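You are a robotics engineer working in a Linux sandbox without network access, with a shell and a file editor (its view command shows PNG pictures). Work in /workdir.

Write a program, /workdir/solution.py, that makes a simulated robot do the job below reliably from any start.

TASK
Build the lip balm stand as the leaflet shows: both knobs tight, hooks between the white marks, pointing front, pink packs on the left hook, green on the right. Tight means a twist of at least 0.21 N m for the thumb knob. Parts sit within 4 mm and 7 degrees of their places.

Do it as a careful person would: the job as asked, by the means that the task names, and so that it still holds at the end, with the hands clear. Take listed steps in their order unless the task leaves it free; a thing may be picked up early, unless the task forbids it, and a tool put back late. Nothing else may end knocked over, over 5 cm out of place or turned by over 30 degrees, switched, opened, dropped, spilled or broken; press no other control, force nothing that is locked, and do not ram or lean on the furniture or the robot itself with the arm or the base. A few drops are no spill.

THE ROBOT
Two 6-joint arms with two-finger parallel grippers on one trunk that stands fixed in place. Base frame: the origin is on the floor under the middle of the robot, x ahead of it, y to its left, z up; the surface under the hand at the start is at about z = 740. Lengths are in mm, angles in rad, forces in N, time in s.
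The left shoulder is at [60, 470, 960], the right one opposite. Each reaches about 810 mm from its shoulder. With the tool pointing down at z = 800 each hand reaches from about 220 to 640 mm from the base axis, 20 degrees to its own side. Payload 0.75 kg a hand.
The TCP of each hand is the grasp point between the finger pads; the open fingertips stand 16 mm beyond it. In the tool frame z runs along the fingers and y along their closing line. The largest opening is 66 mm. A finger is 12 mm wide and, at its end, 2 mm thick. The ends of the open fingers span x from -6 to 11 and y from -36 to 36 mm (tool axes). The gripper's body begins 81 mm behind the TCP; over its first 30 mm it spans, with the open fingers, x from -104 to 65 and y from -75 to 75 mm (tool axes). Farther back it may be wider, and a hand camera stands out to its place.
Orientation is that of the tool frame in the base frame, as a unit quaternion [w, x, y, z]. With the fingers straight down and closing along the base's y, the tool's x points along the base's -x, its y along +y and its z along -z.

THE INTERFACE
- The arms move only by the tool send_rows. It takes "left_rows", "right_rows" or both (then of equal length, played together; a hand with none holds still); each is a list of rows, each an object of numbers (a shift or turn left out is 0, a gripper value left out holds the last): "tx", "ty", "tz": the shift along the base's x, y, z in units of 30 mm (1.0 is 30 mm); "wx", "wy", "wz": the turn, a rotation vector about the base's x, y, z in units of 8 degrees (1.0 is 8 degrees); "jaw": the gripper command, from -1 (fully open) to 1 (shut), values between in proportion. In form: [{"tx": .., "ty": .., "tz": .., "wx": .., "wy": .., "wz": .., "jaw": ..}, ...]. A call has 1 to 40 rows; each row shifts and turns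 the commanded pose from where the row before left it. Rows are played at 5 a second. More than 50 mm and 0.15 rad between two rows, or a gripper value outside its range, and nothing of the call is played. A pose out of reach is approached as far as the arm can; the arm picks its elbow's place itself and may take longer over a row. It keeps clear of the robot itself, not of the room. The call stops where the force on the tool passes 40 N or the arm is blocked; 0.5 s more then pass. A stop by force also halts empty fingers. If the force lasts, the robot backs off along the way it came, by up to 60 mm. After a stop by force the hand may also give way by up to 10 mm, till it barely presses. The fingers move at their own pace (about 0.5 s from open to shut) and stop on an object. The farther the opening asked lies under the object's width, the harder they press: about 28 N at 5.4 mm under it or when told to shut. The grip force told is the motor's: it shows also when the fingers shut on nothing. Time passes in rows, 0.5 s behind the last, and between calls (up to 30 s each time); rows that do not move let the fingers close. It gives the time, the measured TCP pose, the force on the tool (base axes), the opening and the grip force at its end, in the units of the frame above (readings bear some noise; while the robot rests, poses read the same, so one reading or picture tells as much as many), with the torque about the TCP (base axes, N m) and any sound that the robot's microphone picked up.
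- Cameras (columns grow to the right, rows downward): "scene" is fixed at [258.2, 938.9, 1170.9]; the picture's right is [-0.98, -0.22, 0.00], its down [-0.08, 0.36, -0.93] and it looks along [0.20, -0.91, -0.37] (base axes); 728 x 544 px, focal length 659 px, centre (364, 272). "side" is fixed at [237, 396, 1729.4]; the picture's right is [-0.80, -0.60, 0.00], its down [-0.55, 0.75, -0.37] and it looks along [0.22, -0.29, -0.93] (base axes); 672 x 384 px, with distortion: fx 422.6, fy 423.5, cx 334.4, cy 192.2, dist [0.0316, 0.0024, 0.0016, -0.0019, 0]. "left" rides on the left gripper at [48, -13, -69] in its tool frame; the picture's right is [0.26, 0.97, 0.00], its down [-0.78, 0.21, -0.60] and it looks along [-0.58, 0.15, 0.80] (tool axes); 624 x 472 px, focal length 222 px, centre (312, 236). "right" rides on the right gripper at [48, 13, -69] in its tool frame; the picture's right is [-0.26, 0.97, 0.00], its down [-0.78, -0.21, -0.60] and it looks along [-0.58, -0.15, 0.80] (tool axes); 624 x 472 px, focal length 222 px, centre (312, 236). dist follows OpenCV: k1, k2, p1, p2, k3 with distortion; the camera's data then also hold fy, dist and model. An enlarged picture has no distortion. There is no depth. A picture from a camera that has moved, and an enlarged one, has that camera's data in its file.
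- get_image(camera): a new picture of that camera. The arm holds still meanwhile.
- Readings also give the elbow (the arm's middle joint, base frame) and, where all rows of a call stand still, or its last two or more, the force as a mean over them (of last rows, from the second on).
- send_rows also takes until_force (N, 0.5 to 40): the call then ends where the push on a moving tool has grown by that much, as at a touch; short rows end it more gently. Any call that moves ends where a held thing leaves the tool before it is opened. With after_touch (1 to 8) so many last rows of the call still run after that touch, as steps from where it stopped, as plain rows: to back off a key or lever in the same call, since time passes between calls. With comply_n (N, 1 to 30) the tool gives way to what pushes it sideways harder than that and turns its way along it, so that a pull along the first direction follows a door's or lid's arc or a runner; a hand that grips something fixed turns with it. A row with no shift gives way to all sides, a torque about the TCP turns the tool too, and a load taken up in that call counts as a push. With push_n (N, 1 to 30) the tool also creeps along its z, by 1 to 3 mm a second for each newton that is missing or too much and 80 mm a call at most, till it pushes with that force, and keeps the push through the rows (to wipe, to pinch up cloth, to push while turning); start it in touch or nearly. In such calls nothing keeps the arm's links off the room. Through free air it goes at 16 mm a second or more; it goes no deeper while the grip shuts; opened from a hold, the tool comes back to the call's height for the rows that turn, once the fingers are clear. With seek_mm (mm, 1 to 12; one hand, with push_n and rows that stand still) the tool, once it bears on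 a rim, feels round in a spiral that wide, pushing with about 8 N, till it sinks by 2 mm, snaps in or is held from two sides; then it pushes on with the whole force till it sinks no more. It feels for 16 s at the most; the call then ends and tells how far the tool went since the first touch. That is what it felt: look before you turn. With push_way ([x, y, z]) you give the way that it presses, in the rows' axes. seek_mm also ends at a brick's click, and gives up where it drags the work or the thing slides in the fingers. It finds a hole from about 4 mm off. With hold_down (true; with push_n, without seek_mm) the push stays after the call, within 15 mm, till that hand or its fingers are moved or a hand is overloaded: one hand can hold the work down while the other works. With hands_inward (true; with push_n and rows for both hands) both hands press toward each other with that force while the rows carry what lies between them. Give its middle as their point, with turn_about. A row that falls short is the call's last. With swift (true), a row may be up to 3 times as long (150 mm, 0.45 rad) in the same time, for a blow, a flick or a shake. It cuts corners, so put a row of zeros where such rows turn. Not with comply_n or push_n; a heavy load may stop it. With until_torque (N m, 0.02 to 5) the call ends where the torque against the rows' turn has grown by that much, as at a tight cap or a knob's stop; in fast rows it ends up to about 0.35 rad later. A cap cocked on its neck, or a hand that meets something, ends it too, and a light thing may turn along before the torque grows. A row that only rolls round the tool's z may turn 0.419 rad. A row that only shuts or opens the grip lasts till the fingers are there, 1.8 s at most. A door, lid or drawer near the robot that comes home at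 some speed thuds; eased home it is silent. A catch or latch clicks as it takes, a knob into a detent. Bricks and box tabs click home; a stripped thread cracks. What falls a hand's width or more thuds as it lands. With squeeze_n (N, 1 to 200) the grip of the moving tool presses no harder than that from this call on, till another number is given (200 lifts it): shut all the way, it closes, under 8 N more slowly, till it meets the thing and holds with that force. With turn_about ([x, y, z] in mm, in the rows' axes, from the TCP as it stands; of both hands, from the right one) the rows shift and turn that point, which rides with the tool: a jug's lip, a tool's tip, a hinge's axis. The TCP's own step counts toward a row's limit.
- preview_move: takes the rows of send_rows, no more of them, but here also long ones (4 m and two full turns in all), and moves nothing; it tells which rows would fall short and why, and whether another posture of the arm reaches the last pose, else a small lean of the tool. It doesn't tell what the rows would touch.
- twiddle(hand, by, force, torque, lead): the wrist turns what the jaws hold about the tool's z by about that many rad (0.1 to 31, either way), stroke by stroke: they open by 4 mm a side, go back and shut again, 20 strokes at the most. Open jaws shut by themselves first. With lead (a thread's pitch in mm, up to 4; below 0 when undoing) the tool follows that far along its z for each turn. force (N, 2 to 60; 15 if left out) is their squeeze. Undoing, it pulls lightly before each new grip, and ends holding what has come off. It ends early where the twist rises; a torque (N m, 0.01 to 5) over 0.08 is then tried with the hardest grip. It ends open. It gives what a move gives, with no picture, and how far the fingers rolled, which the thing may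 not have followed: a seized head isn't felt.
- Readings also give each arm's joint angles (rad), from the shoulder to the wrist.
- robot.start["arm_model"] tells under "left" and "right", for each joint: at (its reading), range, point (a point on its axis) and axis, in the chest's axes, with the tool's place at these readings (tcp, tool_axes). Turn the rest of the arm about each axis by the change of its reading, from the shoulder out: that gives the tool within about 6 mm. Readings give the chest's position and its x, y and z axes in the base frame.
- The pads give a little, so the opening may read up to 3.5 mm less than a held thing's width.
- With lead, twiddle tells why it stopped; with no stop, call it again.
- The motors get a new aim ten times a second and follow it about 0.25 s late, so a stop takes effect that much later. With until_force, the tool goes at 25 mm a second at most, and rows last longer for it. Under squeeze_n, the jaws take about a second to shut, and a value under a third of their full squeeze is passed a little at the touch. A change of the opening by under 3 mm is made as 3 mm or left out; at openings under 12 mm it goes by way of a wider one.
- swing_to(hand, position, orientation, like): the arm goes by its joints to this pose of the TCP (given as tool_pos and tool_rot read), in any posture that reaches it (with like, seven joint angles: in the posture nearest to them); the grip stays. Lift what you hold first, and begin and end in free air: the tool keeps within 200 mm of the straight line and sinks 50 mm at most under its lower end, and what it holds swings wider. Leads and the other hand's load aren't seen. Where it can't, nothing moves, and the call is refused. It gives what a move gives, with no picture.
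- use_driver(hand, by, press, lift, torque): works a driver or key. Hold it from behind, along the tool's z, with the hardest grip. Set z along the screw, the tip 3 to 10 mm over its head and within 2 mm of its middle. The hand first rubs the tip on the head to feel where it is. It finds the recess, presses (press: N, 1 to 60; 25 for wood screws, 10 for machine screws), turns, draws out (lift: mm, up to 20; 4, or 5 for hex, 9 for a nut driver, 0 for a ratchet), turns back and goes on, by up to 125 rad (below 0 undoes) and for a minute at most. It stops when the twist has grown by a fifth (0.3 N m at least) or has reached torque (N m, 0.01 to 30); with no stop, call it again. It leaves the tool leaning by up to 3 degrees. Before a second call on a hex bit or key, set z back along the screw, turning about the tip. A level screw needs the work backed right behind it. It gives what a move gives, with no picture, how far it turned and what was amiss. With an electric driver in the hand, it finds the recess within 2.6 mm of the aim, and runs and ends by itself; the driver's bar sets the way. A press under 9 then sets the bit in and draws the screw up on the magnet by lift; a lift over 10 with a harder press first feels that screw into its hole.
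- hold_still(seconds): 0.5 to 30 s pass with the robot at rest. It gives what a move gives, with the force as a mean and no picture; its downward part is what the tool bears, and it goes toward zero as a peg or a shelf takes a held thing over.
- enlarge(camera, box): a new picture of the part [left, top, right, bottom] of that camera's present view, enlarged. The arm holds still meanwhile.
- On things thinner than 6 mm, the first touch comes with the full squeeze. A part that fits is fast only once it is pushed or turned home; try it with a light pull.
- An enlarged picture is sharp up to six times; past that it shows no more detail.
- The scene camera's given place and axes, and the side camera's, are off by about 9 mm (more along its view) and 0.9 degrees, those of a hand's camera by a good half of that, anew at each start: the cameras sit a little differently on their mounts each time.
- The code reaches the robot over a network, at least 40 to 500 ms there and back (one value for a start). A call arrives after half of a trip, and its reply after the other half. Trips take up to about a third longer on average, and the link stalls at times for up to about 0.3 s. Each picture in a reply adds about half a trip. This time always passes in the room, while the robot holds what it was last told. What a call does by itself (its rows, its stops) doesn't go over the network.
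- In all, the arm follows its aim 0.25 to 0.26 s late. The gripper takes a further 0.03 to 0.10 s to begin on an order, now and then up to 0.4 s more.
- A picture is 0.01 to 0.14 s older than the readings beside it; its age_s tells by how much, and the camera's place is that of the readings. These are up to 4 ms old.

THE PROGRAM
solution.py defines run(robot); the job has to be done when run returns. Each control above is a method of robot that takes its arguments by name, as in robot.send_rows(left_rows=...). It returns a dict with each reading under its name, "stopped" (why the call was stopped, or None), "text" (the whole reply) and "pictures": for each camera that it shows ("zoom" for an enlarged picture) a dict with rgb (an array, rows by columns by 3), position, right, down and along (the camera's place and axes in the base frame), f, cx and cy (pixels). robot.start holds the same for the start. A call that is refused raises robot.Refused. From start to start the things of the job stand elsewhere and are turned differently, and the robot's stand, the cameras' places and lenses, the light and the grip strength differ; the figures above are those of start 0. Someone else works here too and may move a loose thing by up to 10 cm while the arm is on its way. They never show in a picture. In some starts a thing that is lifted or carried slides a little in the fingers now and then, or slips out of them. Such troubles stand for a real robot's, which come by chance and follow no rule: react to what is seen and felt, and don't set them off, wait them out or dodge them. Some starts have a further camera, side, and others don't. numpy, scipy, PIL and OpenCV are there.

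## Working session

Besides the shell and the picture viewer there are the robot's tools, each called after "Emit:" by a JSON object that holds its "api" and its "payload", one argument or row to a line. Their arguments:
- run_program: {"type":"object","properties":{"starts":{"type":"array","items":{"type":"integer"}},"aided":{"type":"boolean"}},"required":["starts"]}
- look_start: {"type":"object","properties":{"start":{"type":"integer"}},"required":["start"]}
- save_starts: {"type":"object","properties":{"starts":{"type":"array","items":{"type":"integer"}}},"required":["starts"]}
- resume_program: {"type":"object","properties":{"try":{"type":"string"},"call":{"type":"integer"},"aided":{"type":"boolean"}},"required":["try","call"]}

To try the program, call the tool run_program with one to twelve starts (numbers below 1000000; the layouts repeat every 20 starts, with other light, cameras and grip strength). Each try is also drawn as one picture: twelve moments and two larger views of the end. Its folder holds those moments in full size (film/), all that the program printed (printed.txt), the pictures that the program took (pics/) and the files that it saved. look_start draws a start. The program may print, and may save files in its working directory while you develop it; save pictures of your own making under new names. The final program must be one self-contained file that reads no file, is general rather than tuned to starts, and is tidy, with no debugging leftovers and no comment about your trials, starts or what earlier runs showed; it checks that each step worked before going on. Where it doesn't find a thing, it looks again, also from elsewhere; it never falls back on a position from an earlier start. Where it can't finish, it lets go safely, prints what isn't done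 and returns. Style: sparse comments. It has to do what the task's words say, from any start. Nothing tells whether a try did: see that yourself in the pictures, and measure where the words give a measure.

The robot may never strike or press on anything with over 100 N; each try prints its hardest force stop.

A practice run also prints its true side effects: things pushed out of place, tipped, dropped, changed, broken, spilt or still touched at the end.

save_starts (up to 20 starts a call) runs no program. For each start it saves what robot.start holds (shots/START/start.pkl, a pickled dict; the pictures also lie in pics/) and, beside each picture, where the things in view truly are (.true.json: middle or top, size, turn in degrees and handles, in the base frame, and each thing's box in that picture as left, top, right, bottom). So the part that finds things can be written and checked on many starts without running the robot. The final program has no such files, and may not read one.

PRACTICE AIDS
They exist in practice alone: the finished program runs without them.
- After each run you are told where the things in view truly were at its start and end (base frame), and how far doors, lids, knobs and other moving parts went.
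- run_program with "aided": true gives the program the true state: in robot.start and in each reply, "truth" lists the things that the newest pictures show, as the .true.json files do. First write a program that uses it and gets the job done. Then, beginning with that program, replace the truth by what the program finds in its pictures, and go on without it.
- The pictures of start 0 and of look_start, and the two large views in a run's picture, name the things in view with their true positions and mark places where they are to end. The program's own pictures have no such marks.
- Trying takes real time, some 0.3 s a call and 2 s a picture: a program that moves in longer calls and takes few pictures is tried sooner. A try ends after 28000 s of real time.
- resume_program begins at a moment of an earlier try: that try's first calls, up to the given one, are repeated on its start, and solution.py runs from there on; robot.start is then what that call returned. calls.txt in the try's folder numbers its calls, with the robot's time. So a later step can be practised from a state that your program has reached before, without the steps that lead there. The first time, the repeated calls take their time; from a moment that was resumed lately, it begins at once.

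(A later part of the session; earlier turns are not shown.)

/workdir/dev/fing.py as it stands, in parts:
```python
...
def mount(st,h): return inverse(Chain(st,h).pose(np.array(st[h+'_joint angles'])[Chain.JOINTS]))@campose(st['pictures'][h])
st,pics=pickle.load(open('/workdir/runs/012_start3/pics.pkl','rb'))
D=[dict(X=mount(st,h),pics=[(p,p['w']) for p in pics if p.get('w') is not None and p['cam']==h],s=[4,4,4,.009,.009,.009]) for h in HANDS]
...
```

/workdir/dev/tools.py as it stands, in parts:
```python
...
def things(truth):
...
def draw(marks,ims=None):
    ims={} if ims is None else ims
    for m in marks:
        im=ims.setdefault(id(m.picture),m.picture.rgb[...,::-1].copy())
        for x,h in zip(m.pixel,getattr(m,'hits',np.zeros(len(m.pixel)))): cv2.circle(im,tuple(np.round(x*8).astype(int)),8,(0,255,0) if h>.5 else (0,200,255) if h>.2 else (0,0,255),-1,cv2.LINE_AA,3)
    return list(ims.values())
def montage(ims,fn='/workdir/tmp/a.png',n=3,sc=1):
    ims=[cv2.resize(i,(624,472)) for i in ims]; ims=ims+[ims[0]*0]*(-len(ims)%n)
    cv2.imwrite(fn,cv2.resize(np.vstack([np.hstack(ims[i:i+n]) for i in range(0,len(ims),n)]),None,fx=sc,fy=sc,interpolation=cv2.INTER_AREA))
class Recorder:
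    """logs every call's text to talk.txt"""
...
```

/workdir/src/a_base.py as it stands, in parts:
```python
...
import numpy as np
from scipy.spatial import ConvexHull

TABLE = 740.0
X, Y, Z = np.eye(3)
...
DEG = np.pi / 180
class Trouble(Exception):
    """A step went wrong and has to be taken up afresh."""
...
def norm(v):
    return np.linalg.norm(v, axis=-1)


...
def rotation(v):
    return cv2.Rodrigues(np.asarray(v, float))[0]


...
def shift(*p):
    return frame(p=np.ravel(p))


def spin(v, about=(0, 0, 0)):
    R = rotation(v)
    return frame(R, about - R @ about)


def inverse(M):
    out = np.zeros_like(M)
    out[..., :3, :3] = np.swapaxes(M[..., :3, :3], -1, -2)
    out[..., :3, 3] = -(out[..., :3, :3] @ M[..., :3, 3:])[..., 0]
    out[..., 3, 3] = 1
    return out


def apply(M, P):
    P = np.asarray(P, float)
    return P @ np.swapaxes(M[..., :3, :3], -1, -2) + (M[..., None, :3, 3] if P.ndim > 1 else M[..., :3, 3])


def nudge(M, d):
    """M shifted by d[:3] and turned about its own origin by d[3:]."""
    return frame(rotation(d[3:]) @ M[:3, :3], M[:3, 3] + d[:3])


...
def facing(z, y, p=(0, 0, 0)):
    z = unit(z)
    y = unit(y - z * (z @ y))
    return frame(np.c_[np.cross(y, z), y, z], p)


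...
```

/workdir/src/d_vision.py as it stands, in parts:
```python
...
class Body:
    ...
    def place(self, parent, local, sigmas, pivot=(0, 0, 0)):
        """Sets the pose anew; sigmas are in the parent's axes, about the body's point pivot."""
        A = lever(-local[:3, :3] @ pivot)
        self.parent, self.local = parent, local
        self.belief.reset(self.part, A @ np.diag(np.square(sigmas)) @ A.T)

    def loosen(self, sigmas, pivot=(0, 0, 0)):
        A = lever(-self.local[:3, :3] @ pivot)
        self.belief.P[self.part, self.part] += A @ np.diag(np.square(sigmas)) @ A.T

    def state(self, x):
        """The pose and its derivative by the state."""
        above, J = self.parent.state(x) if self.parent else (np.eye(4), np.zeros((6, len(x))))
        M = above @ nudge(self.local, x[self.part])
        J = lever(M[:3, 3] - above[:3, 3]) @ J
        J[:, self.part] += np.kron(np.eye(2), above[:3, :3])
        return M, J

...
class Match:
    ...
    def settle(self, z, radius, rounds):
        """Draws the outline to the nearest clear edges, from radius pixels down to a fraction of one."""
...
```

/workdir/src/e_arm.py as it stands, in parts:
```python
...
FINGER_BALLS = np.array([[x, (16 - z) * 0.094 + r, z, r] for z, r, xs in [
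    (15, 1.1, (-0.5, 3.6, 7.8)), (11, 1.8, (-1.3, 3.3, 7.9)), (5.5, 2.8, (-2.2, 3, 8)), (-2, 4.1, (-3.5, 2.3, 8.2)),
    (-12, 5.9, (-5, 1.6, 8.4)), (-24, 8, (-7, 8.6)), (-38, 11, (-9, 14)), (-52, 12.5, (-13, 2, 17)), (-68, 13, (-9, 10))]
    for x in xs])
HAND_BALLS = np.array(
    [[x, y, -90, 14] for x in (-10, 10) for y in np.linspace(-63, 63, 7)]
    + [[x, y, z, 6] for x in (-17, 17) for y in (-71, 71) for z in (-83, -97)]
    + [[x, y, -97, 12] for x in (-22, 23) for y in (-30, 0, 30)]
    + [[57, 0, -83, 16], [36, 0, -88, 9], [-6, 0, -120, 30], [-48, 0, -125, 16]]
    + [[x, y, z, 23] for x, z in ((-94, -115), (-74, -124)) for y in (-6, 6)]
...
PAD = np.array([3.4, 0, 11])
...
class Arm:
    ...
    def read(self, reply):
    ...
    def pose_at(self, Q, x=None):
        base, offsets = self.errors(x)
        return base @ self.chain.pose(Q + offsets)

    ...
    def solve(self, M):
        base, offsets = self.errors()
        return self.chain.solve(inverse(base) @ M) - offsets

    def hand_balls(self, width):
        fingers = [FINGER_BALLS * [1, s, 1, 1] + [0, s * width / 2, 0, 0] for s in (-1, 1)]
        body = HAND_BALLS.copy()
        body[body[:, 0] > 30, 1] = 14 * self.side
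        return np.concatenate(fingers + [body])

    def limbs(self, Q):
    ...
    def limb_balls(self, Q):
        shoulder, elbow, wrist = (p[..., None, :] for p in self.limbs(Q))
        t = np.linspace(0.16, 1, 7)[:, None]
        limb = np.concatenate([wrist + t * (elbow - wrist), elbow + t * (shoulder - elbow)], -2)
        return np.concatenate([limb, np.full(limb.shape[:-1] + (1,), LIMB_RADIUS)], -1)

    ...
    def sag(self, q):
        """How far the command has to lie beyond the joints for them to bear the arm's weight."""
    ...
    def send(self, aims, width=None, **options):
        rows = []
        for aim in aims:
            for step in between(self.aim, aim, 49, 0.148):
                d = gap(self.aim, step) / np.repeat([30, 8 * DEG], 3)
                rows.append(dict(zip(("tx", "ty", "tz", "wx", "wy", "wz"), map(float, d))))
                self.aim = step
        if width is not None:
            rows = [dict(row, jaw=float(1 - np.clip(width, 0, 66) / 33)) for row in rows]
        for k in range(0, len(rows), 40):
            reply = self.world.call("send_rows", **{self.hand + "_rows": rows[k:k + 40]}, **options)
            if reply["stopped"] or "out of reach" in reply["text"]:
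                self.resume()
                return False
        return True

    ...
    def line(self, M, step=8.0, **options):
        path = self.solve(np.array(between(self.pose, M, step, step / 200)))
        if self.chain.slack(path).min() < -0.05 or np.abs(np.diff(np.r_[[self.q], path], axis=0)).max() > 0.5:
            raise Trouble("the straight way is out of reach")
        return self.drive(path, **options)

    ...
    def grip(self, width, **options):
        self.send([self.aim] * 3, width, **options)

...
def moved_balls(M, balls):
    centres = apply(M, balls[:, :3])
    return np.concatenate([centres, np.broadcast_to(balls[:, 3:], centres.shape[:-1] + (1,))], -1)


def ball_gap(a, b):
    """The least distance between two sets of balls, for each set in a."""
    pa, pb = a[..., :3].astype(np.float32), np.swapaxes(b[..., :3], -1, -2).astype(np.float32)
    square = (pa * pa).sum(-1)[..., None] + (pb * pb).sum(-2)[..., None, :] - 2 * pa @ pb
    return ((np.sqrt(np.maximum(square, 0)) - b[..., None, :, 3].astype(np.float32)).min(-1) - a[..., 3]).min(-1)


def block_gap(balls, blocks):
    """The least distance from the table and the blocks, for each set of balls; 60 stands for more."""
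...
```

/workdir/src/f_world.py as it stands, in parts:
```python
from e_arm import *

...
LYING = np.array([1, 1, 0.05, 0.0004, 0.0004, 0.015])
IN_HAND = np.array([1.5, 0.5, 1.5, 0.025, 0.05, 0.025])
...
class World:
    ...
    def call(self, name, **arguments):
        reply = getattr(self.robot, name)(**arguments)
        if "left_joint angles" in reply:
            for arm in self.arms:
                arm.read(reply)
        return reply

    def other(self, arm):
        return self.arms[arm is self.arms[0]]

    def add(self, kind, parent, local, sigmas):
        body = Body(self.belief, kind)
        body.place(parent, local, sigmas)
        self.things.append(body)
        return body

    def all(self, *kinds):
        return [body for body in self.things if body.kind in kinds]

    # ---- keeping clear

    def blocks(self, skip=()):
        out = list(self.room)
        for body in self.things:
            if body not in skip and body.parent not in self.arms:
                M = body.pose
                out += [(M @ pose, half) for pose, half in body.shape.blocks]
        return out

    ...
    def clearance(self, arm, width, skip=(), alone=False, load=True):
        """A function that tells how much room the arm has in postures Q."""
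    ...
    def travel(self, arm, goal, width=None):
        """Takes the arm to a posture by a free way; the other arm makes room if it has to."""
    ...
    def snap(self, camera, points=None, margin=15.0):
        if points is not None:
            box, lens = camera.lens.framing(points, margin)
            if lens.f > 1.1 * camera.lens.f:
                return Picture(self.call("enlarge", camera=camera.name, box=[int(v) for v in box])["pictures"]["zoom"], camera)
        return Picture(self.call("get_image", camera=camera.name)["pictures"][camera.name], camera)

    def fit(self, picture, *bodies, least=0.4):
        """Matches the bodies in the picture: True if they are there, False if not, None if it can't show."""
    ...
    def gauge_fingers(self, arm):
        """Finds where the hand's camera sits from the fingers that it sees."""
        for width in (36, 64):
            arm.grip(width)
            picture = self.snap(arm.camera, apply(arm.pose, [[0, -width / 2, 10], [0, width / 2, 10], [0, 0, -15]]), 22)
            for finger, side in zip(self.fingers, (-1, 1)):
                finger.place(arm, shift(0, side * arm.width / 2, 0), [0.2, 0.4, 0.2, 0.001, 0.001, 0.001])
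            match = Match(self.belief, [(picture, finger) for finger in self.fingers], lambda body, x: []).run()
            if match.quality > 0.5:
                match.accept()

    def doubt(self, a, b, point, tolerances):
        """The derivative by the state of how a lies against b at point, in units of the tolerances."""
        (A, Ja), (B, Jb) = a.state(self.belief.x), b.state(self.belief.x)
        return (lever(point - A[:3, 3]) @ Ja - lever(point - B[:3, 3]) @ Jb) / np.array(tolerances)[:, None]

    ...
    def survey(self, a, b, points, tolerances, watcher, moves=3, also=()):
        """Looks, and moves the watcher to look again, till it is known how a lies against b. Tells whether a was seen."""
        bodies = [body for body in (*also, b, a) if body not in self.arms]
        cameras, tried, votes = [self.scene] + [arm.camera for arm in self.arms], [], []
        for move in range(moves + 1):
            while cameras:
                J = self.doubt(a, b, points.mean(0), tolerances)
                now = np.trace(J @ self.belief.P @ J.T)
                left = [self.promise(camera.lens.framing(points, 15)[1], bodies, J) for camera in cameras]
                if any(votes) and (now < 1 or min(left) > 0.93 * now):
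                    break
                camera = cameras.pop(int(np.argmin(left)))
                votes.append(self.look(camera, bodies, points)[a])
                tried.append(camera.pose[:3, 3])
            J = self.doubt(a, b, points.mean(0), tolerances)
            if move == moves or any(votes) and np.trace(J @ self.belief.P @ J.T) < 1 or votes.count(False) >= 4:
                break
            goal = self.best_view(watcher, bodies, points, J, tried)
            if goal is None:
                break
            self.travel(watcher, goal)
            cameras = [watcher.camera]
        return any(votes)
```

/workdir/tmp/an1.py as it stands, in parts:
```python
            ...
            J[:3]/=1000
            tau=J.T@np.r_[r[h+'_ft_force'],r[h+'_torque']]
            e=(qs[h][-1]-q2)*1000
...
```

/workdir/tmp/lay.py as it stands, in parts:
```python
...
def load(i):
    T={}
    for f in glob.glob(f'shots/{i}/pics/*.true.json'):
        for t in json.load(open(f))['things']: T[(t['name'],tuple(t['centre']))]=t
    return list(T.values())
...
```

```bash
cd /workdir; export OMP_NUM_THREADS=1; cat > src/g_plan.py <<'E'
from f_world import *

# ---------------------------------------------------------------- choosing grasps

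BACK = shift(0, 0, -45)
SOCKET_X, STAND_Y, FLOOR_Z, SHOULDER_Z, BAR_Z, STUD_Z, HOOK_X = 98.0, 30.0, 10.0, 201.0, 221.0, 234.0, 42.0
HOLE = np.array([0, 0, 102.1])


def grips(points, closing, approach, pitches, width, cost=lambda point, pitch: 0.0):
    """Tool poses in a part's frame, each with its width and a price."""
    out = []
    for point, pitch, flip in itertools.product(points, pitches, (1, -1)):
        pose = facing(rotation(closing * pitch * DEG) @ approach, flip * closing, point) @ shift(-PAD)
        out.append((pose, width, cost(np.array(point), abs(pitch))))
    return out


def all_grips(kind):
    ring, sides = range(-165, 181, 15), [(X, Y), (X, -Y), (Y, X), (Y, -X)]
    if kind == "post":
        points = [(0, 0, z) for z in (45, 75, 100, 125, 150, 175)]
        return sum((grips(points, *side, range(-60, 61, 15), 16, lambda p, a: abs(p[2] - 110) / 60 + a / 60) for side in sides), [])
    if kind == "bar":
        points = [(x, 0, 10) for x in (-60, -30, 0, 30, 60)]
        return (grips(points, Y, -Z, ring, 6, lambda p, a: abs(p[0]) / 25 + a / 120)
                + grips(points, Z, Y, ring, 20, lambda p, a: abs(p[0]) / 25 + 1.5))
    if kind == "knob":
        return sum((grips([(0, 0, 10)], rotation(Z * a * DEG) @ X, -Z, ring, 30, lambda p, a: a / 40) for a in range(0, 180, 30)), [])
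    if kind == "hook":
        return (grips([(0, 0, -2)], Y, -Z, range(-90, 91, 15), 12, lambda p, a: a / 120)
                + grips([(0, y, -10.8) for y in (-24, -42, -62)], X, -Z, ring, 4, lambda p, a: 0.6 - p[1] / 60))
    points = [(s * x, 0, z) for s in (-1, 1) for x, z in ((16, 104), (16, 87), (20, 55), (20, 28))] + [(0, 0, 7), (0, 0, 86)]
    return grips(points, Y, -Z, ring, 2, lambda p, a: 0.6 * (p[2] < 80))


class Grips:
    """The ways to hold one kind of part."""

    def __init__(self, arm, kind):
        poses, widths, costs = (np.array(v) for v in zip(*all_grips(kind)))
        blocks = [(shift(0, 0, 1e4) @ pose, half) for pose, half in SHAPES[kind].blocks]
        good = np.zeros(len(poses), bool)
        for width in set(widths):
            balls = moved_balls(shift(0, 0, 1e4) @ poses[widths == width], arm.hand_balls(width + 6))
            good[widths == width] = block_gap(balls, blocks) > 2
        self.poses, self.widths, self.costs = poses[good], widths[good], costs[good]


class Planner:
    def __init__(self, world):
        self.world = world
        self.grips = {kind: Grips(world.arms[0], kind) for kind in ("post", "bar", "knob", "hook", "pink", "green")}

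    def price(self, arm, tools, widths, part, spare=6.0):
        """What it costs the arm to go along each row of tool poses; infinite where it can't."""
        Q = arm.solve(tools)
        slack = arm.chain.slack(Q).min(1)
        smooth = np.abs(np.diff(Q, axis=1)).max((1, 2)) < 0.9
        cost, blocks = np.full(len(tools), np.inf), self.world.blocks([part])
        body = self.world.clearance(arm, None, [part], alone=True, load=False)
        for width in set(widths):
            k = np.flatnonzero((slack > 0.05) & smooth & (widths == width))
            if len(k):
                fingers = block_gap(moved_balls(tools[k], arm.finger_balls(width + spare)), blocks).min(1)
                k, fingers = k[fingers > 0.6], fingers[fingers > 0.6]
            if len(k):
                room = body(Q[k].reshape(-1, 6)).reshape(len(k), -1).min(1)
                cost[k] = np.where(room > 1, 8 / (np.abs(room) + 3) + 1.5 / (fingers + 0.5) + 0.12 / slack[k], np.inf)
        return cost

    def taking(self, arm, part, pose, poses, widths):
        at = pose @ poses
        return self.price(arm, np.stack([at @ BACK, at @ shift(0, 0, -20), at, shift(0, 0, 45) @ at], 1), widths, part)

    def putting(self, arm, part, ways, poses, widths):
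        """For each grip the price of the best of the ways, and that way's number."""
        costs = []
        for way in ways:
            tools = np.array(way) @ poses[:, None]
            costs.append(self.price(arm, np.concatenate([tools, tools[:, -1:] @ BACK], 1), widths, part))
        return np.min(costs, 0), np.argmin(costs, 0)

    def meeting(self, giver, taker, part, given, taken):
        """Where the part can pass from one hand to the other with these grips: a price and the part's pose."""
        world, n = self.world, 1500
        H = np.tile(np.eye(4), (n, 1, 1))
        H[:, :3, :3] = Rotation.from_quat(world.random.normal(size=(n, 4))).as_matrix()
        H[:, :3, 3] = world.random.uniform([270, -230, 880], [480, 230, 1130], (n, 3)) - H[:, :3, :3] @ part.shape.middle
        Q = [arm.solve(np.stack([H @ pose @ BACK, H @ pose], 1)) for arm, (pose, _) in ((giver, given), (taker, taken))]
        slack = np.minimum(giver.chain.slack(Q[0]), taker.chain.slack(Q[1])).min(1)
        slack[np.abs(np.diff(np.concatenate(Q, 2), axis=1)).max((1, 2)) > 0.6] = 0
        k = np.argsort(-slack)[:50]
        k = k[slack[k] > 0.12]
        if not len(k):
            return np.inf, None
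        a, b = Q[0][k, 1], Q[1][k, 1]
        rooms = [world.clearance(arm, 30, [part], alone=True, load=False)(q) for arm, q in ((giver, a), (taker, b))]
        rooms += [block_gap(moved_balls(H[k], part.shape.balls), world.blocks([part])),
                  ball_gap(giver.limb_balls(a), taker.limb_balls(b)),
                  ball_gap(moved_balls(H[k], part.shape.balls), np.concatenate([giver.limb_balls(a), taker.limb_balls(b)], 1))]
        room = np.min(rooms, 0)
        cost = np.where(room > 20, 20 / np.maximum(room, 1) + 0.15 / slack[k], np.inf)
        return cost.min(), H[k[cost.argmin()]]

    def passing(self, giver, part, first, second, held):
        """The cheapest pair of grips for a change of hands, given each hand's prices."""
        taker, grips, pairs = self.world.other(giver), self.grips[part.kind], []
        options = [[k for k in np.argsort(cost)[:count] if np.isfinite(cost[k])] for cost, count in ((first, 40), (second, 70))]
        if not all(options):
            return None
        theirs = np.array([moved_balls(grips.poses[j], taker.hand_balls(grips.widths[j] + 14)) for j in options[1]])
        backed = np.array([moved_balls(grips.poses[j] @ shift(0, 0, -25), taker.hand_balls(grips.widths[j] + 14)) for j in options[1]])
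        for i in options[0]:
            pose, width = held or (grips.poses[i], grips.widths[i])
            mine = moved_balls(pose, giver.hand_balls(width + 10))
            room = np.minimum(ball_gap(theirs, mine), ball_gap(backed, mine))
            pairs += [(first[i] + second[j] + 25 / r, i, j) for j, r in zip(options[1], room) if r > 8]
        plans = []
        for cost, i, j in sorted(pairs)[:40]:
            if len(plans) < 4:
                given, taken = held or (grips.poses[i], grips.widths[i]), (grips.poses[j], grips.widths[j])
                extra, pose = self.meeting(giver, taker, part, given, taken)
                plans += [(cost + extra + 2.5, giver, given, pose, taken)] * bool(np.isfinite(extra))
        return min(plans, key=lambda plan: plan[0], default=None)

    def plan(self, part, ways):
        """How to get the part into a hand that can take it along one of the ways.

        Gives a price, the first hand and its grip, and for a change of hands the part's pose and the second grip."""
        world, grips, plans = self.world, self.grips[part.kind], []
        puts = {arm: self.putting(arm, part, ways, grips.poses, grips.widths)[0] + grips.costs for arm in world.arms}
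        if part.parent in world.arms:
            arm = part.parent
            held = inverse(part.seat), arm.width
            cost = self.putting(arm, part, ways, held[0][None], np.array([held[1]]))[0][0]
            if np.isfinite(cost):
                return cost, arm, held, None, None
            return self.passing(arm, part, np.zeros(1), puts[world.other(arm)], held)
        takes = {arm: self.taking(arm, part, part.pose, grips.poses, grips.widths) for arm in world.arms}
        for arm in world.arms:
            k = np.argmin(takes[arm] + puts[arm])
            plans.append(((takes[arm] + puts[arm])[k], arm, (grips.poses[k], grips.widths[k]), None, None))
        for arm in world.arms:
            first, second = takes[arm] + grips.costs / 2, puts[world.other(arm)]
            if first.min() + second.min() + 3.5 < min(plan[0] for plan in plans):
                plans += filter(None, [self.passing(arm, part, first, second, None)])
        best = min(plans, key=lambda plan: plan[0])
        return best if np.isfinite(best[0]) else None


# ---------------------------------------------------------------- where the parts go

def downward(pose, height, turns):
    """Ways straight down to a pose, for each turn about the upright that leaves the part looking the same."""
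    return [[shift(0, 0, h) @ pose @ spin(Z * 2 * np.pi * k / turns) for h in (height + 25, height, 0)] for k in range(turns)]


def rod_point(y):
    """The middle of a hook's rod at this distance before the bar."""
    return np.array([0, -y, np.interp(y, [G['hf'], G['hl'], G['hty']], np.array([0, G['hs'], G['htz']]) - G['hz'])])


def onto_rod(hook, depth):
    return [[hook @ shift(rod_point(y) - HOLE) for y in (G['hty'] + 25, G['hty'], G['hl'], depth)]]
E
python3 - <<'E'
s=open('/workdir/src/e_arm.py').read()
s=s.replace('''    def hand_balls(self, width):
        fingers = [FINGER_BALLS * [1, s, 1, 1] + [0, s * width / 2, 0, 0] for s in (-1, 1)]
        body = HAND_BALLS.copy()
        body[body[:, 0] > 30, 1] = 14 * self.side
        return np.concatenate(fingers + [body])
''','''    def finger_balls(self, width):
        return np.concatenate([FINGER_BALLS * [1, s, 1, 1] + [0, s * width / 2, 0, 0] for s in (-1, 1)])

    def hand_balls(self, width):
        body = HAND_BALLS.copy()
        body[body[:, 0] > 30, 1] = 14 * self.side
        return body if width is None else np.r_[self.finger_balls(width), body]
''')
open('/workdir/src/e_arm.py','w').write(s)
s=open('/workdir/src/a_base.py').read()
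s=s.replace("from scipy.spatial import ConvexHull\n","from scipy.spatial import ConvexHull\nfrom scipy.spatial.transform import Rotation\n")
open('/workdir/src/a_base.py','w').write(s)
s=open('/workdir/src/f_world.py').read()
s=s.replace('''    # ---- keeping clear
''','''    def furnish(self):
        """Adds what is to be kept clear of: the leaning leaflet, the things beyond the rack and the shirts."""
        rack = self.all("rack")[0].pose[:3, 3]
        leaflet = shift(rack[0] + 172, rack[1], TABLE) @ spin(30 * DEG * Y) @ shift(100, 0, 150)
        self.room += [(leaflet, np.array([100, 560, 170])), (shift(rack + [0, 280, 0]), np.array([300, 220, 220])),
                      (shift(450, -680, TABLE), np.array([300, 250, 80]))]

    # ---- keeping clear
''')
open('/workdir/src/f_world.py','w').write(s)
s=open('/workdir/dev/tools.py').read()
s=s.replace('from e_arm import *','from g_plan import *')
open('/workdir/dev/tools.py','w').write(s)
E
cat > dev/feas.py <<'E'
from tools import *
sys.path.insert(0,'/workdir/tmp'); os.chdir('/workdir')
from lay import load
class R: pass
def desc(p,part):
    if p is None: return '   NONE   '
    c,arm,(g,w),H,t=p
    return f"{arm.hand[0].upper()}{'>' if H is not None else ' '}{c:4.1f}"
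def one(i):
    r=R(); r.start=pickle.load(open(f'shots/{i}/start.pkl','rb')); w=World(r); t0=time.time()
    for n,M in things(load(i)): w.add(n,None,M,LYING)
    if not w.all('rack'): return f'{i} no rack'
    w.furnish(); P=Planner(w); F=w.all('foot')[0].pose; out=[f'{i:2d}']
    def do(parts,goals,tag):
        while parts and goals:
            opts=[(P.plan(p,g[0]),p,g) for p in parts for g in goals]; ok=[o for o in opts if o[0]]
            if not ok and tag=='P' and not hasattr(parts[0],'moved'):
                p=parts[0]; p.moved=1; p.local=spot; out.append('mv'); continue
            pl,p,g=min(ok,key=lambda o:o[0][0]) if ok else opts[0]
            if tag=='P': spot=p.local
            out.append(tag+':'+desc(pl,p)); p.local=g[0][0][-1]; parts.remove(p); goals.remove(g)
    class L(list):
        __eq__=lambda a,b:a is b
    do(w.all('post'),[L([downward(F@shift(s*98,30,10),50,4)]) for s in(-1,1)],'P')
    do(w.all('bar'),[L([downward(F@shift(0,30,201),42,2)])],'B')
    do(w.all('knob'),[L([downward(F@shift(s*98,30,221),22,3)]) for s in(-1,1)],'K')
    do(w.all('hook'),[L([downward(F@shift(s*42,30,221),28,1)]) for s in(-1,1)],'H')
    for d in (32,58):
        for k,s in(('pink',-1),('green',1)):
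            ps=[p for p in w.all(k) if p.pose[2,3]<760]; do(ps,[L([onto_rod(F@shift(s*42,30,221),d)])],k[0])
    return ' '.join(out)+f' {time.time()-t0:.0f}s'
from multiprocessing import Pool
with Pool(2) as p:
    for l in p.imap(one,list(map(int,sys.argv[1:])) or range(20)): print(l,flush=True)
E
cd dev; time python3 feas.py
```

```text
 0 P:L  2.2 mv P:L  2.8 B:L  1.8 K:L  1.4 K:L  3.1 H:R> 9.0 H:   NONE    p:   NONE    g:R> 7.1 p:   NONE    g:R> 5.3 2s
 1 P:L  1.8 mv P:L  2.1 B:L  1.4 K:L  1.4 K:L  2.2 H:   NONE    H:   NONE    p:L  2.4 g:L  1.6 p:L  2.1 g:L  2.6 1s
 2 P:L  1.9 P:L  3.6 B:L  1.9 K:L  1.6 K:L  2.5 H:R> 7.9 H:   NONE    p:L  1.1 g:L  1.2 p:L  1.4 g:L  1.1 1s
 3 P:L  2.0 mv P:L  2.0 B:L  1.6 K:L  1.4 K:L  4.0 H:R> 7.3 H:R> 7.8 p:L  2.4 g:L  2.9 p:R> 5.0 g:R  1.1 2s
4 no rack
 5 P:L  2.5 mv P:L> 7.1 B:L  3.0 K:L  1.7 K:L  3.1 H:R> 7.9 H:   NONE    p:L  1.5 g:L  2.4 p:R> 5.0 g:R  1.5 2s
 6 P:L  1.8 P:L  5.0 B:L  3.4 K:L  1.7 K:L  3.9 H:R> 7.8 H:R> 8.3 p:R> 6.7 g:R> 5.4 p:L  1.3 g:R  1.1 2s
 7 P:L  2.6 mv P:   NONE    B:L  3.5 K:L  1.7 K:L> 9.6 H:R> 8.2 H:   NONE    p:L  1.2 g:L  1.3 p:L  1.5 g:L  1.2 2s
 8 P:L  1.8 P:L> 8.5 B:L  2.2 K:L  1.4 K:L  2.3 H:R> 7.7 H:R>10.0 p:   NONE    g:L  2.1 p:   NONE    g:L  2.9 2s
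 9 P:L  2.2 P:L  3.5 B:L  1.2 K:L  1.5 K:L  2.1 H:   NONE    H:   NONE    p:L  1.7 g:L  1.3 p:   NONE    g:L  2.0 1s
10 P:L  3.1 mv P:L> 6.2 B:L  5.7 K:L  2.3 K:L> 8.5 H:   NONE    H:   NONE    p:   NONE    g:   NONE    p:   NONE    g:   NONE    2s
11 P:L  2.8 mv P:   NONE    B:L  1.4 K:L  1.3 K:L  4.0 H:   NONE    H:   NONE    p:L  1.2 g:L  1.2 p:L  1.4 g:L  1.2 1s
12 P:L  3.0 mv P:L> 6.0 B:R  3.7 K:L  2.2 K:L> 9.3 H:R  2.7 H:R> 6.5 p:R  1.4 g:R  1.3 p:R  1.3 g:R  0.9 2s
13 P:L  2.2 P:L  4.7 B:L  1.6 K:L  1.4 K:L  2.4 H:R> 6.5 H:R> 8.0 p:L  1.2 g:L  1.3 p:L  1.9 g:R  1.3 2s
14 P:L  1.9 P:L  4.0 B:L  1.7 K:L  1.5 K:L  4.5 H:R> 7.4 H:R> 8.1 p:L  1.5 g:L  1.4 p:L  2.2 g:R  1.2 2s
15 P:L  1.7 P:L  2.9 B:L  1.4 K:L  1.6 K:L  1.7 H:   NONE    H:   NONE    p:L  2.3 g:L  1.4 p:L  2.2 g:L  1.8 1s
16 P:L  1.9 P:L  2.4 B:L  1.9 K:L  1.3 K:L  2.4 H:R> 9.6 H:   NONE    p:R> 5.7 g:   NONE    p:R> 7.2 g:R> 5.1 1s
17 P:L  2.0 mv P:L  2.2 B:L  1.6 K:L  1.3 K:L  2.9 H:R> 8.7 H:R>10.3 p:   NONE    g:R> 7.2 p:   NONE    g:R> 5.3 2s
18 P:L  2.1 P:L  4.8 B:L  2.6 K:L  1.7 K:L> 9.3 H:R> 8.6 H:   NONE    p:L  1.4 g:L  2.3 p:R> 5.0 g:L  3.2 2s
19 P:L  1.8 mv P:L  2.1 B:L  1.4 K:L  1.5 K:   NONE    H:R> 7.5 H:R> 8.6 p:R> 7.7 g:L  2.2 p:R> 7.2 g:R> 5.0 2s
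real	0m17.436s
user	0m30.644s
sys	0m1.366s
```

```bash
cd /workdir; export OMP_NUM_THREADS=1; python3 - <<'E'
s=open('dev/feas.py').read()
s=s.replace("""            if tag=='P': spot=p.local
""","""            if tag=='P': spot=p.local
            if not ok:
                gr=P.grips[p.kind]; n=lambda c:int(np.isfinite(c).sum())
                out.append('['+' '.join(f"{a.hand[0]}t{n(P.taking(a,p,p.pose,gr.poses,gr.widths))}p{n(P.putting(a,p,g[0],gr.poses,gr.widths)[0])}" for a in w.arms)+']')
""").replace("""return '   NONE   '""","return 'NONE'").replace("""    if not w.all('rack'): return f'{i} no rack'""","""    if not w.all('rack'): c=max((p.pose@[0,0,112,1] for p in w.all('post')),key=lambda v:v[1]); w.add('rack',None,shift(c[0]-65,c[1]+95,740),LYING)""")
s=s.replace("out=[f'{i:2d}']","out=[f'{i:2d} {F[0,3]:.0f},{F[1,3]:.0f},{np.degrees(np.arctan2(F[1,0],F[0,0])):.0f}']").replace("out.append(tag+':'+desc(pl,p));","out+=[] if pl and pl[0]<9 else [tag+':'+desc(pl,p)];")
open('dev/feas.py','w').write(s)
E
cd dev; python3 feas.py; python3 - <<'E'
from tools import *
class R: pass
r=R(); r.start=pickle.load(open('/workdir/shots/0/start.pkl','rb')); P=Planner(World(r))
for k,g in P.grips.items(): print(k,len(g.poses),len(all_grips(k)),{w:int((g.widths==w).sum()) for w in set(g.widths)})
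g=P.grips['hook']; print(g.poses[g.widths==12][:,:3,2])
E
```

```text
post 344 432 {np.int64(16): 344}
bar 312 480 {np.int64(20): 172, np.int64(6): 140}
knob 96 288 {np.int64(30): 96}
hook 109 170 {np.int64(12): 2, np.int64(4): 107}
pink 176 480 {np.int64(2): 176}
green 176 480 {np.int64(2): 176}
[[ 0.  0. -1.]
 [ 0.  0. -1.]]multiprocessing.pool.RemoteTraceback: 
"""
Traceback (most recent call last):
  File "/workdir/dev/feas.py", line 27, in one
    do(w.all('post'),[L([downward(F@shift(s*98,30,10),50,4)]) for s in(-1,1)],'P')
    ~~^^^^^^^^^^^^^^^^^^^^^^^^^^^^^^^^^^^^^^^^^^^^^^^^^^^^^^^^^^^^^^^^^^^^^^^^^^^^
  File "/workdir/dev/feas.py", line 24, in do
    out+=[] if pl and pl[0]<9 else [tag+':'+desc(pl,p)]; p.local=g[0][0][-1]; parts.remove(p); goals.remove(g)
    ^^^
UnboundLocalError: cannot access local variable 'out' where it is not associated with a value
"""

The above exception was the direct cause of the following exception:

Traceback (most recent call last):
  File "/workdir/dev/feas.py", line 37, in <module>
    for l in p.imap(one,list(map(int,sys.argv[1:])) or range(20)): print(l,flush=True)
             ~~~~~~^^^^^^^^^^^^^^^^^^^^^^^^^^^^^^^^^^^^^^^^^^^^^^
UnboundLocalError: cannot access local variable 'out' where it is not associated with a value
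```

```bash
cd /workdir; export OMP_NUM_THREADS=1; sed -i 's/out+=\[\] if pl and pl\[0\]<9 else \[tag+.:.+desc(pl,p)\];/out.extend([] if pl and pl[0]<9 else [tag+":"+desc(pl,p)]);/' dev/feas.py; python3 - <<'E'
s=open('src/g_plan.py').read()
s=s.replace("grips([(0, 0, -2)], Y, -Z, range(-90, 91, 15), 12, lambda p, a: a / 120)","grips([(0, 0, -1), (-9, 0, -5), (9, 0, -5)], Y, -Z, range(-105, 106, 15), 12, lambda p, a: abs(p[0]) / 15)")
s=s.replace("block_gap(balls, blocks) > 2","block_gap(balls, blocks) > 1.4")
open('src/g_plan.py','w').write(s)
E
cd dev; python3 feas.py
```

```text
 0 512,185,170 mv H:R> 9.0 [lt0p48 rt1p0] H:NONE [lt57p10 rt56p0] p:NONE [lt2p15 rt88p0] p:NONE 2s
 1 520,158,9 mv [lt0p38 rt5p0] H:NONE [lt0p20 rt8p0] H:NONE 1s
 2 543,202,-96 [lt0p55 rt0p0] H:NONE 1s
 3 468,99,-86 mv 3s
 4 510,170,95 mv H:R>10.7 [lt0p26 rt0p0] H:NONE [lt0p2 rt29p0] p:NONE [lt0p3 rt73p0] g:NONE [lt0p6 rt75p0] p:NONE 2s
 5 539,146,-94 mv [lt0p47 rt0p0] H:NONE 2s
 6 482,104,-105 2s
 7 548,169,-92 mv [lt28p136 rt0p0] P:NONE K:L> 9.6 [lt0p47 rt0p0] H:NONE 2s
 8 514,196,179 H:R>10.0 [lt67p11 rt52p0] p:NONE [lt35p16 rt93p0] p:NONE 2s
 9 479,202,123 H:R> 9.9 [lt0p36 rt3p0] H:NONE [lt46p16 rt94p0] p:NONE 2s
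10 578,20,91 mv [lt0p0 rt0p0] H:NONE [lt0p4 rt3p0] H:NONE [lt0p0 rt46p0] p:NONE [lt0p0 rt78p0] g:NONE [lt0p0 rt65p0] p:NONE [lt0p0 rt57p0] g:NONE 2s
11 569,193,-19 mv [lt32p24 rt0p0] P:NONE [lt0p31 rt0p0] H:NONE [lt0p4 rt2p0] H:NONE 1s
12 489,-2,-97 mv K:L> 9.3 2s
13 481,138,-90 2s
14 491,103,-84 2s
15 478,185,16 [lt0p49 rt1p0] H:NONE [lt0p36 rt3p0] H:NONE 1s
16 479,141,-174 H:R> 9.6 [lt0p49 rt2p0] H:NONE [lt0p13 rt92p0] g:NONE 2s
17 490,131,163 mv H:R>10.3 [lt34p9 rt70p0] p:NONE [lt0p13 rt93p0] p:NONE 2s
18 549,153,-85 K:L> 9.3 [lt0p58 rt0p0] H:NONE 1s
19 479,165,-178 mv [lt5p22 rt0p0] K:NONE 2s
```

```bash
cd /workdir; export OMP_NUM_THREADS=1; python3 - <<'E'
s=open('src/g_plan.py').read()
s=s.replace("""                + grips([(0, y, -10.8) for y in (-24, -42, -62)], X, -Z, ring, 4, lambda p, a: 0.6 - p[1] / 60))""",
"""                + sum((grips([rod_point(y) for y in (24, 45, 68)], rotation(Y * roll * DEG) @ X, Y, ring, 4,
                             lambda p, a: 0.6 - p[1] / 60 + abs(roll) / 90) for roll in range(-60, 91, 15)), []))""")
s=s.replace("((first, 40), (second, 70))","((first, 150), (second, 150))")
a=s.index("        theirs = np.array("); b=s.index("        plans = []\n        for cost, i, j")
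s=s[:a]+"""        theirs = np.array([np.concatenate([moved_balls(grips.poses[j] @ shift(0, 0, back), taker.hand_balls(grips.widths[j] + 14))
                                           for back in (0, -25)]) for j in options[1]])
        for i in options[0]:
            pose, width = held or (grips.poses[i], grips.widths[i])
            room = ball_gap(theirs, moved_balls(pose, giver.hand_balls(width + 10)))
            opposed = grips.poses[options[1], :3, 2] @ pose[:3, 2]
            pairs += [(first[i] + second[j] + 25 / r + max(0, o), i, j) for j, r, o in zip(options[1], room, opposed) if r > 6]
"""+s[b:]
open('src/g_plan.py','w').write(s)
s=open('dev/feas.py').read()
s=s.replace("    class L(list):","    out.append(str([int(norm(h.pose[:2,3]-[60,-470])) for h in w.all('hook')]))\n    class L(list):")
open('dev/feas.py','w').write(s)
E
cd dev; python3 feas.py
```

```text
 0 512,185,170 [696, 657] mv H:R> 9.3 4s
 1 520,158,9 [665, 640] mv 3s
 2 543,202,-96 [691, 632] 5s
 3 468,99,-86 [634, 592] mv 2s
 4 510,170,95 [706, 643] mv H:R>10.6 [lt0p2 rt29p0] p:NONE [lt0p3 rt73p0] g:NONE [lt0p6 rt75p0] p:NONE 3s
 5 539,146,-94 [691, 631] mv 4s
 6 482,104,-105 [667, 641] 3s
 7 548,169,-92 [699, 645] mv [lt28p136 rt0p0] P:NONE K:L> 9.6 4s
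 8 514,196,179 [667, 619] 6s
 9 479,202,123 [669, 621] H:R> 9.3 5s
10 578,20,91 [720, 691] mv H:R>11.0 [lt0p0 rt7p1] H:NONE [lt0p0 rt46p0] p:NONE [lt0p0 rt78p0] g:NONE [lt0p0 rt65p0] p:NONE [lt0p0 rt57p0] g:NONE 2s
11 569,193,-19 [737, 697] mv [lt32p24 rt0p0] P:NONE 2s
12 489,-2,-97 [580, 553] mv K:L> 9.3 3s
13 481,138,-90 [626, 564] 4s
14 491,103,-84 [637, 597] 3s
15 478,185,16 [710, 682] 3s
16 479,141,-174 [698, 684] H:R>10.2 4s
17 490,131,163 [685, 660] mv H:R>10.0 5s
18 549,153,-85 [725, 674] K:L> 9.3 3s
19 479,165,-178 [652, 617] mv [lt5p22 rt0p0] K:NONE 6s
```

```bash
cd /workdir; export OMP_NUM_THREADS=1
cat > src/i_job.py <<'E'
from g_plan import *

# ---------------------------------------------------------------- handling the parts

def tolerance(across, up, tilt, turn):
    return [across, across, up, tilt * DEG, tilt * DEG, turn * DEG]


def around(point, size):
    return point + size * CUBE


class Job:
    def __init__(self, robot):
        self.world = World(robot)
        self.planner = Planner(self.world)

    def opening(self, arm, part, tool, width):
        """The widest useful opening that the neighbours leave room for."""
        blocks, spares = self.world.blocks([part]), np.array([16, 13, 10, 8, 6])
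        rooms = np.array([block_gap(moved_balls(tool, arm.finger_balls(width + spare)), blocks) for spare in spares])
        return width + spares[np.argmax(rooms >= np.minimum(rooms[-1], spares / 2) - 0.5)]

    def grasp(self, arm, part, grip):
        world, (pose, width) = self.world, grip
        giver = part.parent if part.parent in world.arms else None
        world.travel(arm, arm.solve(part.pose @ pose @ BACK), self.opening(arm, part, part.pose @ pose, width))
        for back in (-18, 0):
            near = around(apply(part.pose @ pose, PAD), 18)
            points = near if back == 0 and part.kind in ("post", "bar") else np.r_[near, apply(part.pose, part.shape.corners)]
            if not giver:
                part.loosen(LYING, part.shape.middle)
            if not world.survey(part, arm, points, tolerance(1.2, 1.2, 2.5, 2.5), None if giver else world.other(arm), 1):
                raise Trouble("the %s isn't where it was" % part.kind)
            arm.line(part.pose @ pose @ shift(0, 0, min(back, -4)), 6)
            arm.settle(part.pose @ pose @ shift(0, 0, min(back, -4)), tolerance=1.0, rounds=3)
        arm.settle(part.pose @ pose, tolerance=1.0, rounds=2)
        at = shift(-PAD) @ inverse(pose)
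        off = gap(at, shift(-PAD) @ inverse(arm.pose) @ part.pose @ inverse(at) @ at)
        off = gap(np.eye(4), shift(-PAD) @ inverse(arm.pose) @ part.pose @ inverse(at)) * [1, 0, 1, 0, 1, 0]
        arm.grip(0)
        if not width - 4.5 < arm.width < width + 3:
            arm.grip(width + 12)
            arm.line(arm.pose @ BACK)
            raise Trouble("the %s wasn't caught" % part.kind)
        part.place(arm, shift(PAD) @ nudge(np.eye(4), off) @ at, IN_HAND, apply(pose, PAD))
        arm.load = part
        if giver:
            self.release(giver)
        else:
            arm.line(shift(0, 0, 45) @ arm.pose, 6)

    def release(self, arm):
        arm.load = None
        arm.grip(arm.width + 11)
        arm.line(arm.pose @ BACK, 7)

    def fetch(self, part, ways):
        """Gets the part into a hand and to the start of one of the ways; gives that way's number."""
        world, plan = self.world, self.planner.plan(part, ways)
        if plan is None:
            raise Trouble("no way to handle the " + part.kind)
        _, arm, grip, meeting, second = plan
        if arm.load is not part:
            self.grasp(arm, part, grip)
        if second:
            world.travel(arm, arm.solve(meeting @ grip[0]))
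            arm = world.other(arm)
            self.grasp(arm, part, second)
        held = inverse(part.seat)
        cost, way = self.planner.putting(arm, part, ways, held[None], np.array([arm.width]))
        world.travel(arm, arm.solve(ways[way[0]][0] @ held))
        return way[0]

    def align(self, part, target, seat, point, points, tolerances, moves=3):
        """Brings the held part to a pose in the target's frame, checked by sight."""
        world, arm = self.world, part.parent
        for look in range(4):
            if not world.survey(part, target, points, tolerances, world.other(arm), moves if look == 0 else 1):
                raise Trouble("the %s isn't in the hand" % part.kind)
            miss = gap(part.pose @ shift(point), target.pose @ seat @ shift(point)) / tolerances
            if norm(miss) < 2.5:
                return
            tool = target.pose @ seat @ inverse(part.seat)
            if norm(gap(arm.pose, tool)[:3]) > 8:
                arm.line(tool, 6)
            arm.settle(tool, apply(part.seat, point), 0.5)

    def set_post(self, post, side):
        world, foot = self.world, self.world.all("foot")[0]
        ways = downward(shift(side * SOCKET_X, STAND_Y, FLOOR_Z), 50, 4)
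        way = ways[self.fetch(post, [foot.pose @ way for way in ways])]
        arm, mouth = post.parent, apply(foot.pose, [side * SOCKET_X, STAND_Y, 48])
        whole = np.r_[apply(post.pose, post.shape.corners), around(mouth, 20)]
        if not world.survey(post, foot, whole, tolerance(1.5, 1.5, 0.6, 2), world.other(arm)):
            raise Trouble("the post isn't in the hand")
        self.align(post, foot, shift(0, 0, 43) @ way[-1], 0 * Z, around(mouth + 8 * Z, 24), tolerance(0.35, 0.8, 0.6, 1))
        return way
E
sed -i '/off = gap(at, shift(-PAD)/d' src/i_job.py
python3 - <<'E'
s=open('/workdir/src/f_world.py').read()
s=s.replace("if move == moves or any(votes)","if move == moves or not watcher or any(votes)")
s=s.replace("""            for finger, side in zip(self.fingers""","""            for finger, side in zip(self.fingers""")
open('/workdir/src/f_world.py','w').write(s)
s=open('/workdir/dev/tools.py').read()
s=s.replace('from g_plan import *','from i_job import *')
open('/workdir/dev/tools.py','w').write(s)
E
cat > dev/run.py <<'E'
"""dev wrapper: logging, overlays, checkpoints"""
from tools import *
import tools,traceback,functools,f_world,d_vision,e_arm,i_job
LOG=open('log.txt','w'); os.makedirs('dbg',exist_ok=True); S=dict(rec=None,pic=0,t=0,base=0); T0=time.process_time(); SERVO=[]
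def log(*a): print(f"[{S['rec'].n if S['rec'] else 0} t{S['t']:.0f} c{time.process_time()-T0:.0f}]",*a,file=LOG,flush=True)
def mm(d): return '['+' '.join(f'{v:.1f}' for v in d[:3])+' | '+' '.join(f'{v/DEG:.1f}' for v in d[3:])+']'
def wrapm(cls,name,after):
    f=getattr(cls,name)
    @functools.wraps(f)
    def g(s,*a,**k):
        r=f(s,*a,**k); after(s,r,*a,**k); return r
    setattr(cls,name,g)
def _call(w,r,name,**k):
    S['t']=r.get('time',S['t'])
    if r.get('stopped') or 'out of reach' in r['text']: log('STOP',name,r.get('stopped'),r['text'][-200:].replace('\n',' ') if not r.get('stopped') else '')
    for l in r['text'].split('\n'):
        if 'sound' in l or 'heard' in l: log('SOUND',l)
    if name=='send_rows':
        for a in w.arms:
            if a.hand+'_rows' in k: SERVO.append((a.hand,a.q,a.chain.solve(a.aim),a.sense.copy(),r[a.hand+'_ft_force'],r[a.hand+'_torque'],a.sag(a.q),len(k[a.hand+'_rows']),S['rec'].n))
wrapm(World,'call',_call)
def _snap(w,p,camera,*a,**k): S['pic']+=1; p.number=S['pic']; p.im=p.rgb[...,::-1].copy(); cv2.imwrite(f'dbg/{p.number}.jpg',p.im)
wrapm(World,'snap',_snap)
def _run(m,r,*a,**k):
    p,b=m.pairs[0]
    if not hasattr(p,'number') or m.count<14 or getattr(m,'quiet',False): return
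    x=m.belief.x+m.basis@m.z; rel=lambda x:inverse(p.camera.state(x)[0])@b.state(x)[0]@shift(b.shape.middle)
    log(f'  pic{p.number} {p.camera.name} x{p.f/p.camera.lens.f:.1f} {b.kind} q{m.quality:.2f} n{m.count} z{norm(m.z):.1f} d{mm(gap(rel(m.belief.x),rel(x)))}')
    draw(m.marks,{id(p):p.im}); cv2.imwrite(f'dbg/{p.number}.jpg',p.im)
wrapm(Match,'run',_run)
wrapm(Arm,'settle',lambda a,r,M,point=PAD,*x,**k:log(' settle',a.hand,mm(gap(M@shift(point),a.pose@shift(point)))))
wrapm(Arm,'grip',lambda a,r,w,**k:log(' grip',a.hand,round(w,1),'->',a.width))
wrapm(World,'travel',lambda w,r,a,goal,*x,**k:log(' travel',a.hand,a.pose[:3,3].round(),'err',mm(gap(a.pose_at(goal),a.pose))))
wrapm(World,'park',lambda w,r,a:log(' park',a.hand))
def _survey(w,r,a,b,points,tol,*x,**k):
    J=w.doubt(a,b,points.mean(0),np.ones(6)); log(' survey',a.kind,r,'sigma',mm(np.sqrt(np.diag(J@w.belief.P@J.T))))
wrapm(World,'survey',_survey)
def _plan(p,r,part,ways):
    f=lambda g:f"at{apply(g[0],PAD).round()} z{g[0][:3,2].round(1)} y{g[0][:3,1].round(1)}"
    if not getattr(p,'quiet',False): log('plan',part.kind,None if r is None else f'{r[0]:.1f} {r[1].hand} {f(r[2])}'+(f' -> {f(r[4])} H{r[3][:3,3].round()}' if r[4] else ''))
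wrapm(Planner,'plan',_plan)
def truth(job,*names):
    r=job.world.call('get_image',camera='scene')
    for t in r.get('truth') or []:
        if any(n in t['name'] for n in names): log('TRUTH',t['name'],t['centre'],'yaw',t.get('yaw'),'tilt',t.get('tilt'))
def shot(job,cam,points,margin=15):
    c={a.hand:a.camera for a in job.world.arms}.get(cam,job.world.scene); p=job.world.snap(c,points,margin); log('shot',cam,'pic',p.number); return p
def save(job,tag):
    w=job.world; r=w.robot; w.call('get_image',camera='scene'); w.robot=None; pl=job.planner; job.planner=None
    pickle.dump((job,S['rec'].n),open(f'ck_{tag}.pkl','wb')); w.robot=r; job.planner=pl; log('CHECKPOINT',tag,'call',S['rec'].n)
def load(robot,path):
    job,n=pickle.load(open('/workdir/runs/'+path,'rb')); S['rec']=job.world.robot=Recorder(robot); S['rec'].n=n; job.planner=Planner(job.world)
    for b in job.world.things: b.shape=SHAPES[b.kind]
    return job
def aided(robot):
    S['rec']=Recorder(robot); job=Job(S['rec']); w=job.world; T=things(robot.start['truth'])
    for n,M in T:
        if n not in('hook','pink','green'): w.add(n,None,M,LYING*[2,2,1,1,1,1])
    if not w.all('rack'): c=max((p.pose@[0,0,112,1] for p in w.all('post')),key=lambda v:v[1]); w.add('rack',None,shift(c[0]-65,c[1]+95,740),LYING*[20,20,1,1,1,1])
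    blk=w.all('block')[0]
    for s in(-1,1):
        w.add('hook',blk,shift(s*42,120,56),[2,.5,.5,.03,.01,.02])
    for n,M in T:
        if n in('pink','green'): w.add(n,blk,inverse(blk.pose)@M,[1.5,1.5,1,.05,.02,.02])
    w.furnish()
    for a in w.arms: w.gauge_fingers(a)
    for c in [a.camera for a in w.arms]+[w.scene]:
        p=w.snap(c,None if c.parent else np.concatenate([apply(b.pose,b.shape.corners) for b in w.things]))
        w.fit(p,*w.all('foot','block','bar','knob'))
    return job
def guarded(f):
    def run(robot):
        try: f(robot)
        except Exception: log(traceback.format_exc()); print(traceback.format_exc()[-400:])
        finally: pickle.dump(SERVO,open('servo.pkl','wb'))
    return run
E
cat > dev/show.py <<'E'
"""show.py RUN pic numbers... -> tmp/a.png"""
import sys,glob,cv2,numpy as np
d=glob.glob(f'/workdir/runs/{sys.argv[1]}*')[0]; ims=[]
for n in sys.argv[2:]:
    im=cv2.resize(cv2.imread(f'{d}/dbg/{n}.jpg'),(560,420),interpolation=cv2.INTER_AREA); im=(255*(im/255.)**.7).astype(np.uint8); cv2.putText(im,n,(5,22),0,.8,(255,0,255),2); ims.append(im)
n=3 if len(ims)>4 or len(ims)==3 else min(2,len(ims)); ims+=[ims[0]*0]*(-len(ims)%n)
cv2.imwrite('/workdir/tmp/a.png',np.vstack([np.hstack(ims[i:i+n]) for i in range(0,len(ims),n)]))
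E
cat > solution.py <<'E'
import sys; sys.path.insert(0,'/workdir/dev')
from run import *
@guarded
def run(robot):
    job=aided(robot); w=job.world; foot=w.all('foot')[0]
    post=min(w.all('post'),key=lambda p:p.pose[1,3])
    side=max((-1,1),key=lambda s:norm(apply(foot.pose,[s*98,30,0])-w.arms[0].chain.shoulder))
    way=job.set_post(post,side); arm=post.parent; truth(job,'post','foot'); job.way=way; job.post=post; save(job,'hover')
    for h in (40,37,33,25,12,2,-3):
        arm.line(foot.pose@shift(0,0,h)@way[-1]@inverse(post.seat),2); log(h,mm(gap(way[-1],inverse(foot.pose)@post.pose)),S['rec'].last[arm.hand+'_ft_force'])
    truth(job,'post'); shot(job,w.other(arm).hand,around(post.pose[:3,3]+30*Z,30))
E
cd dev; python3 -c "import tools"
```

```text
(no output)
```

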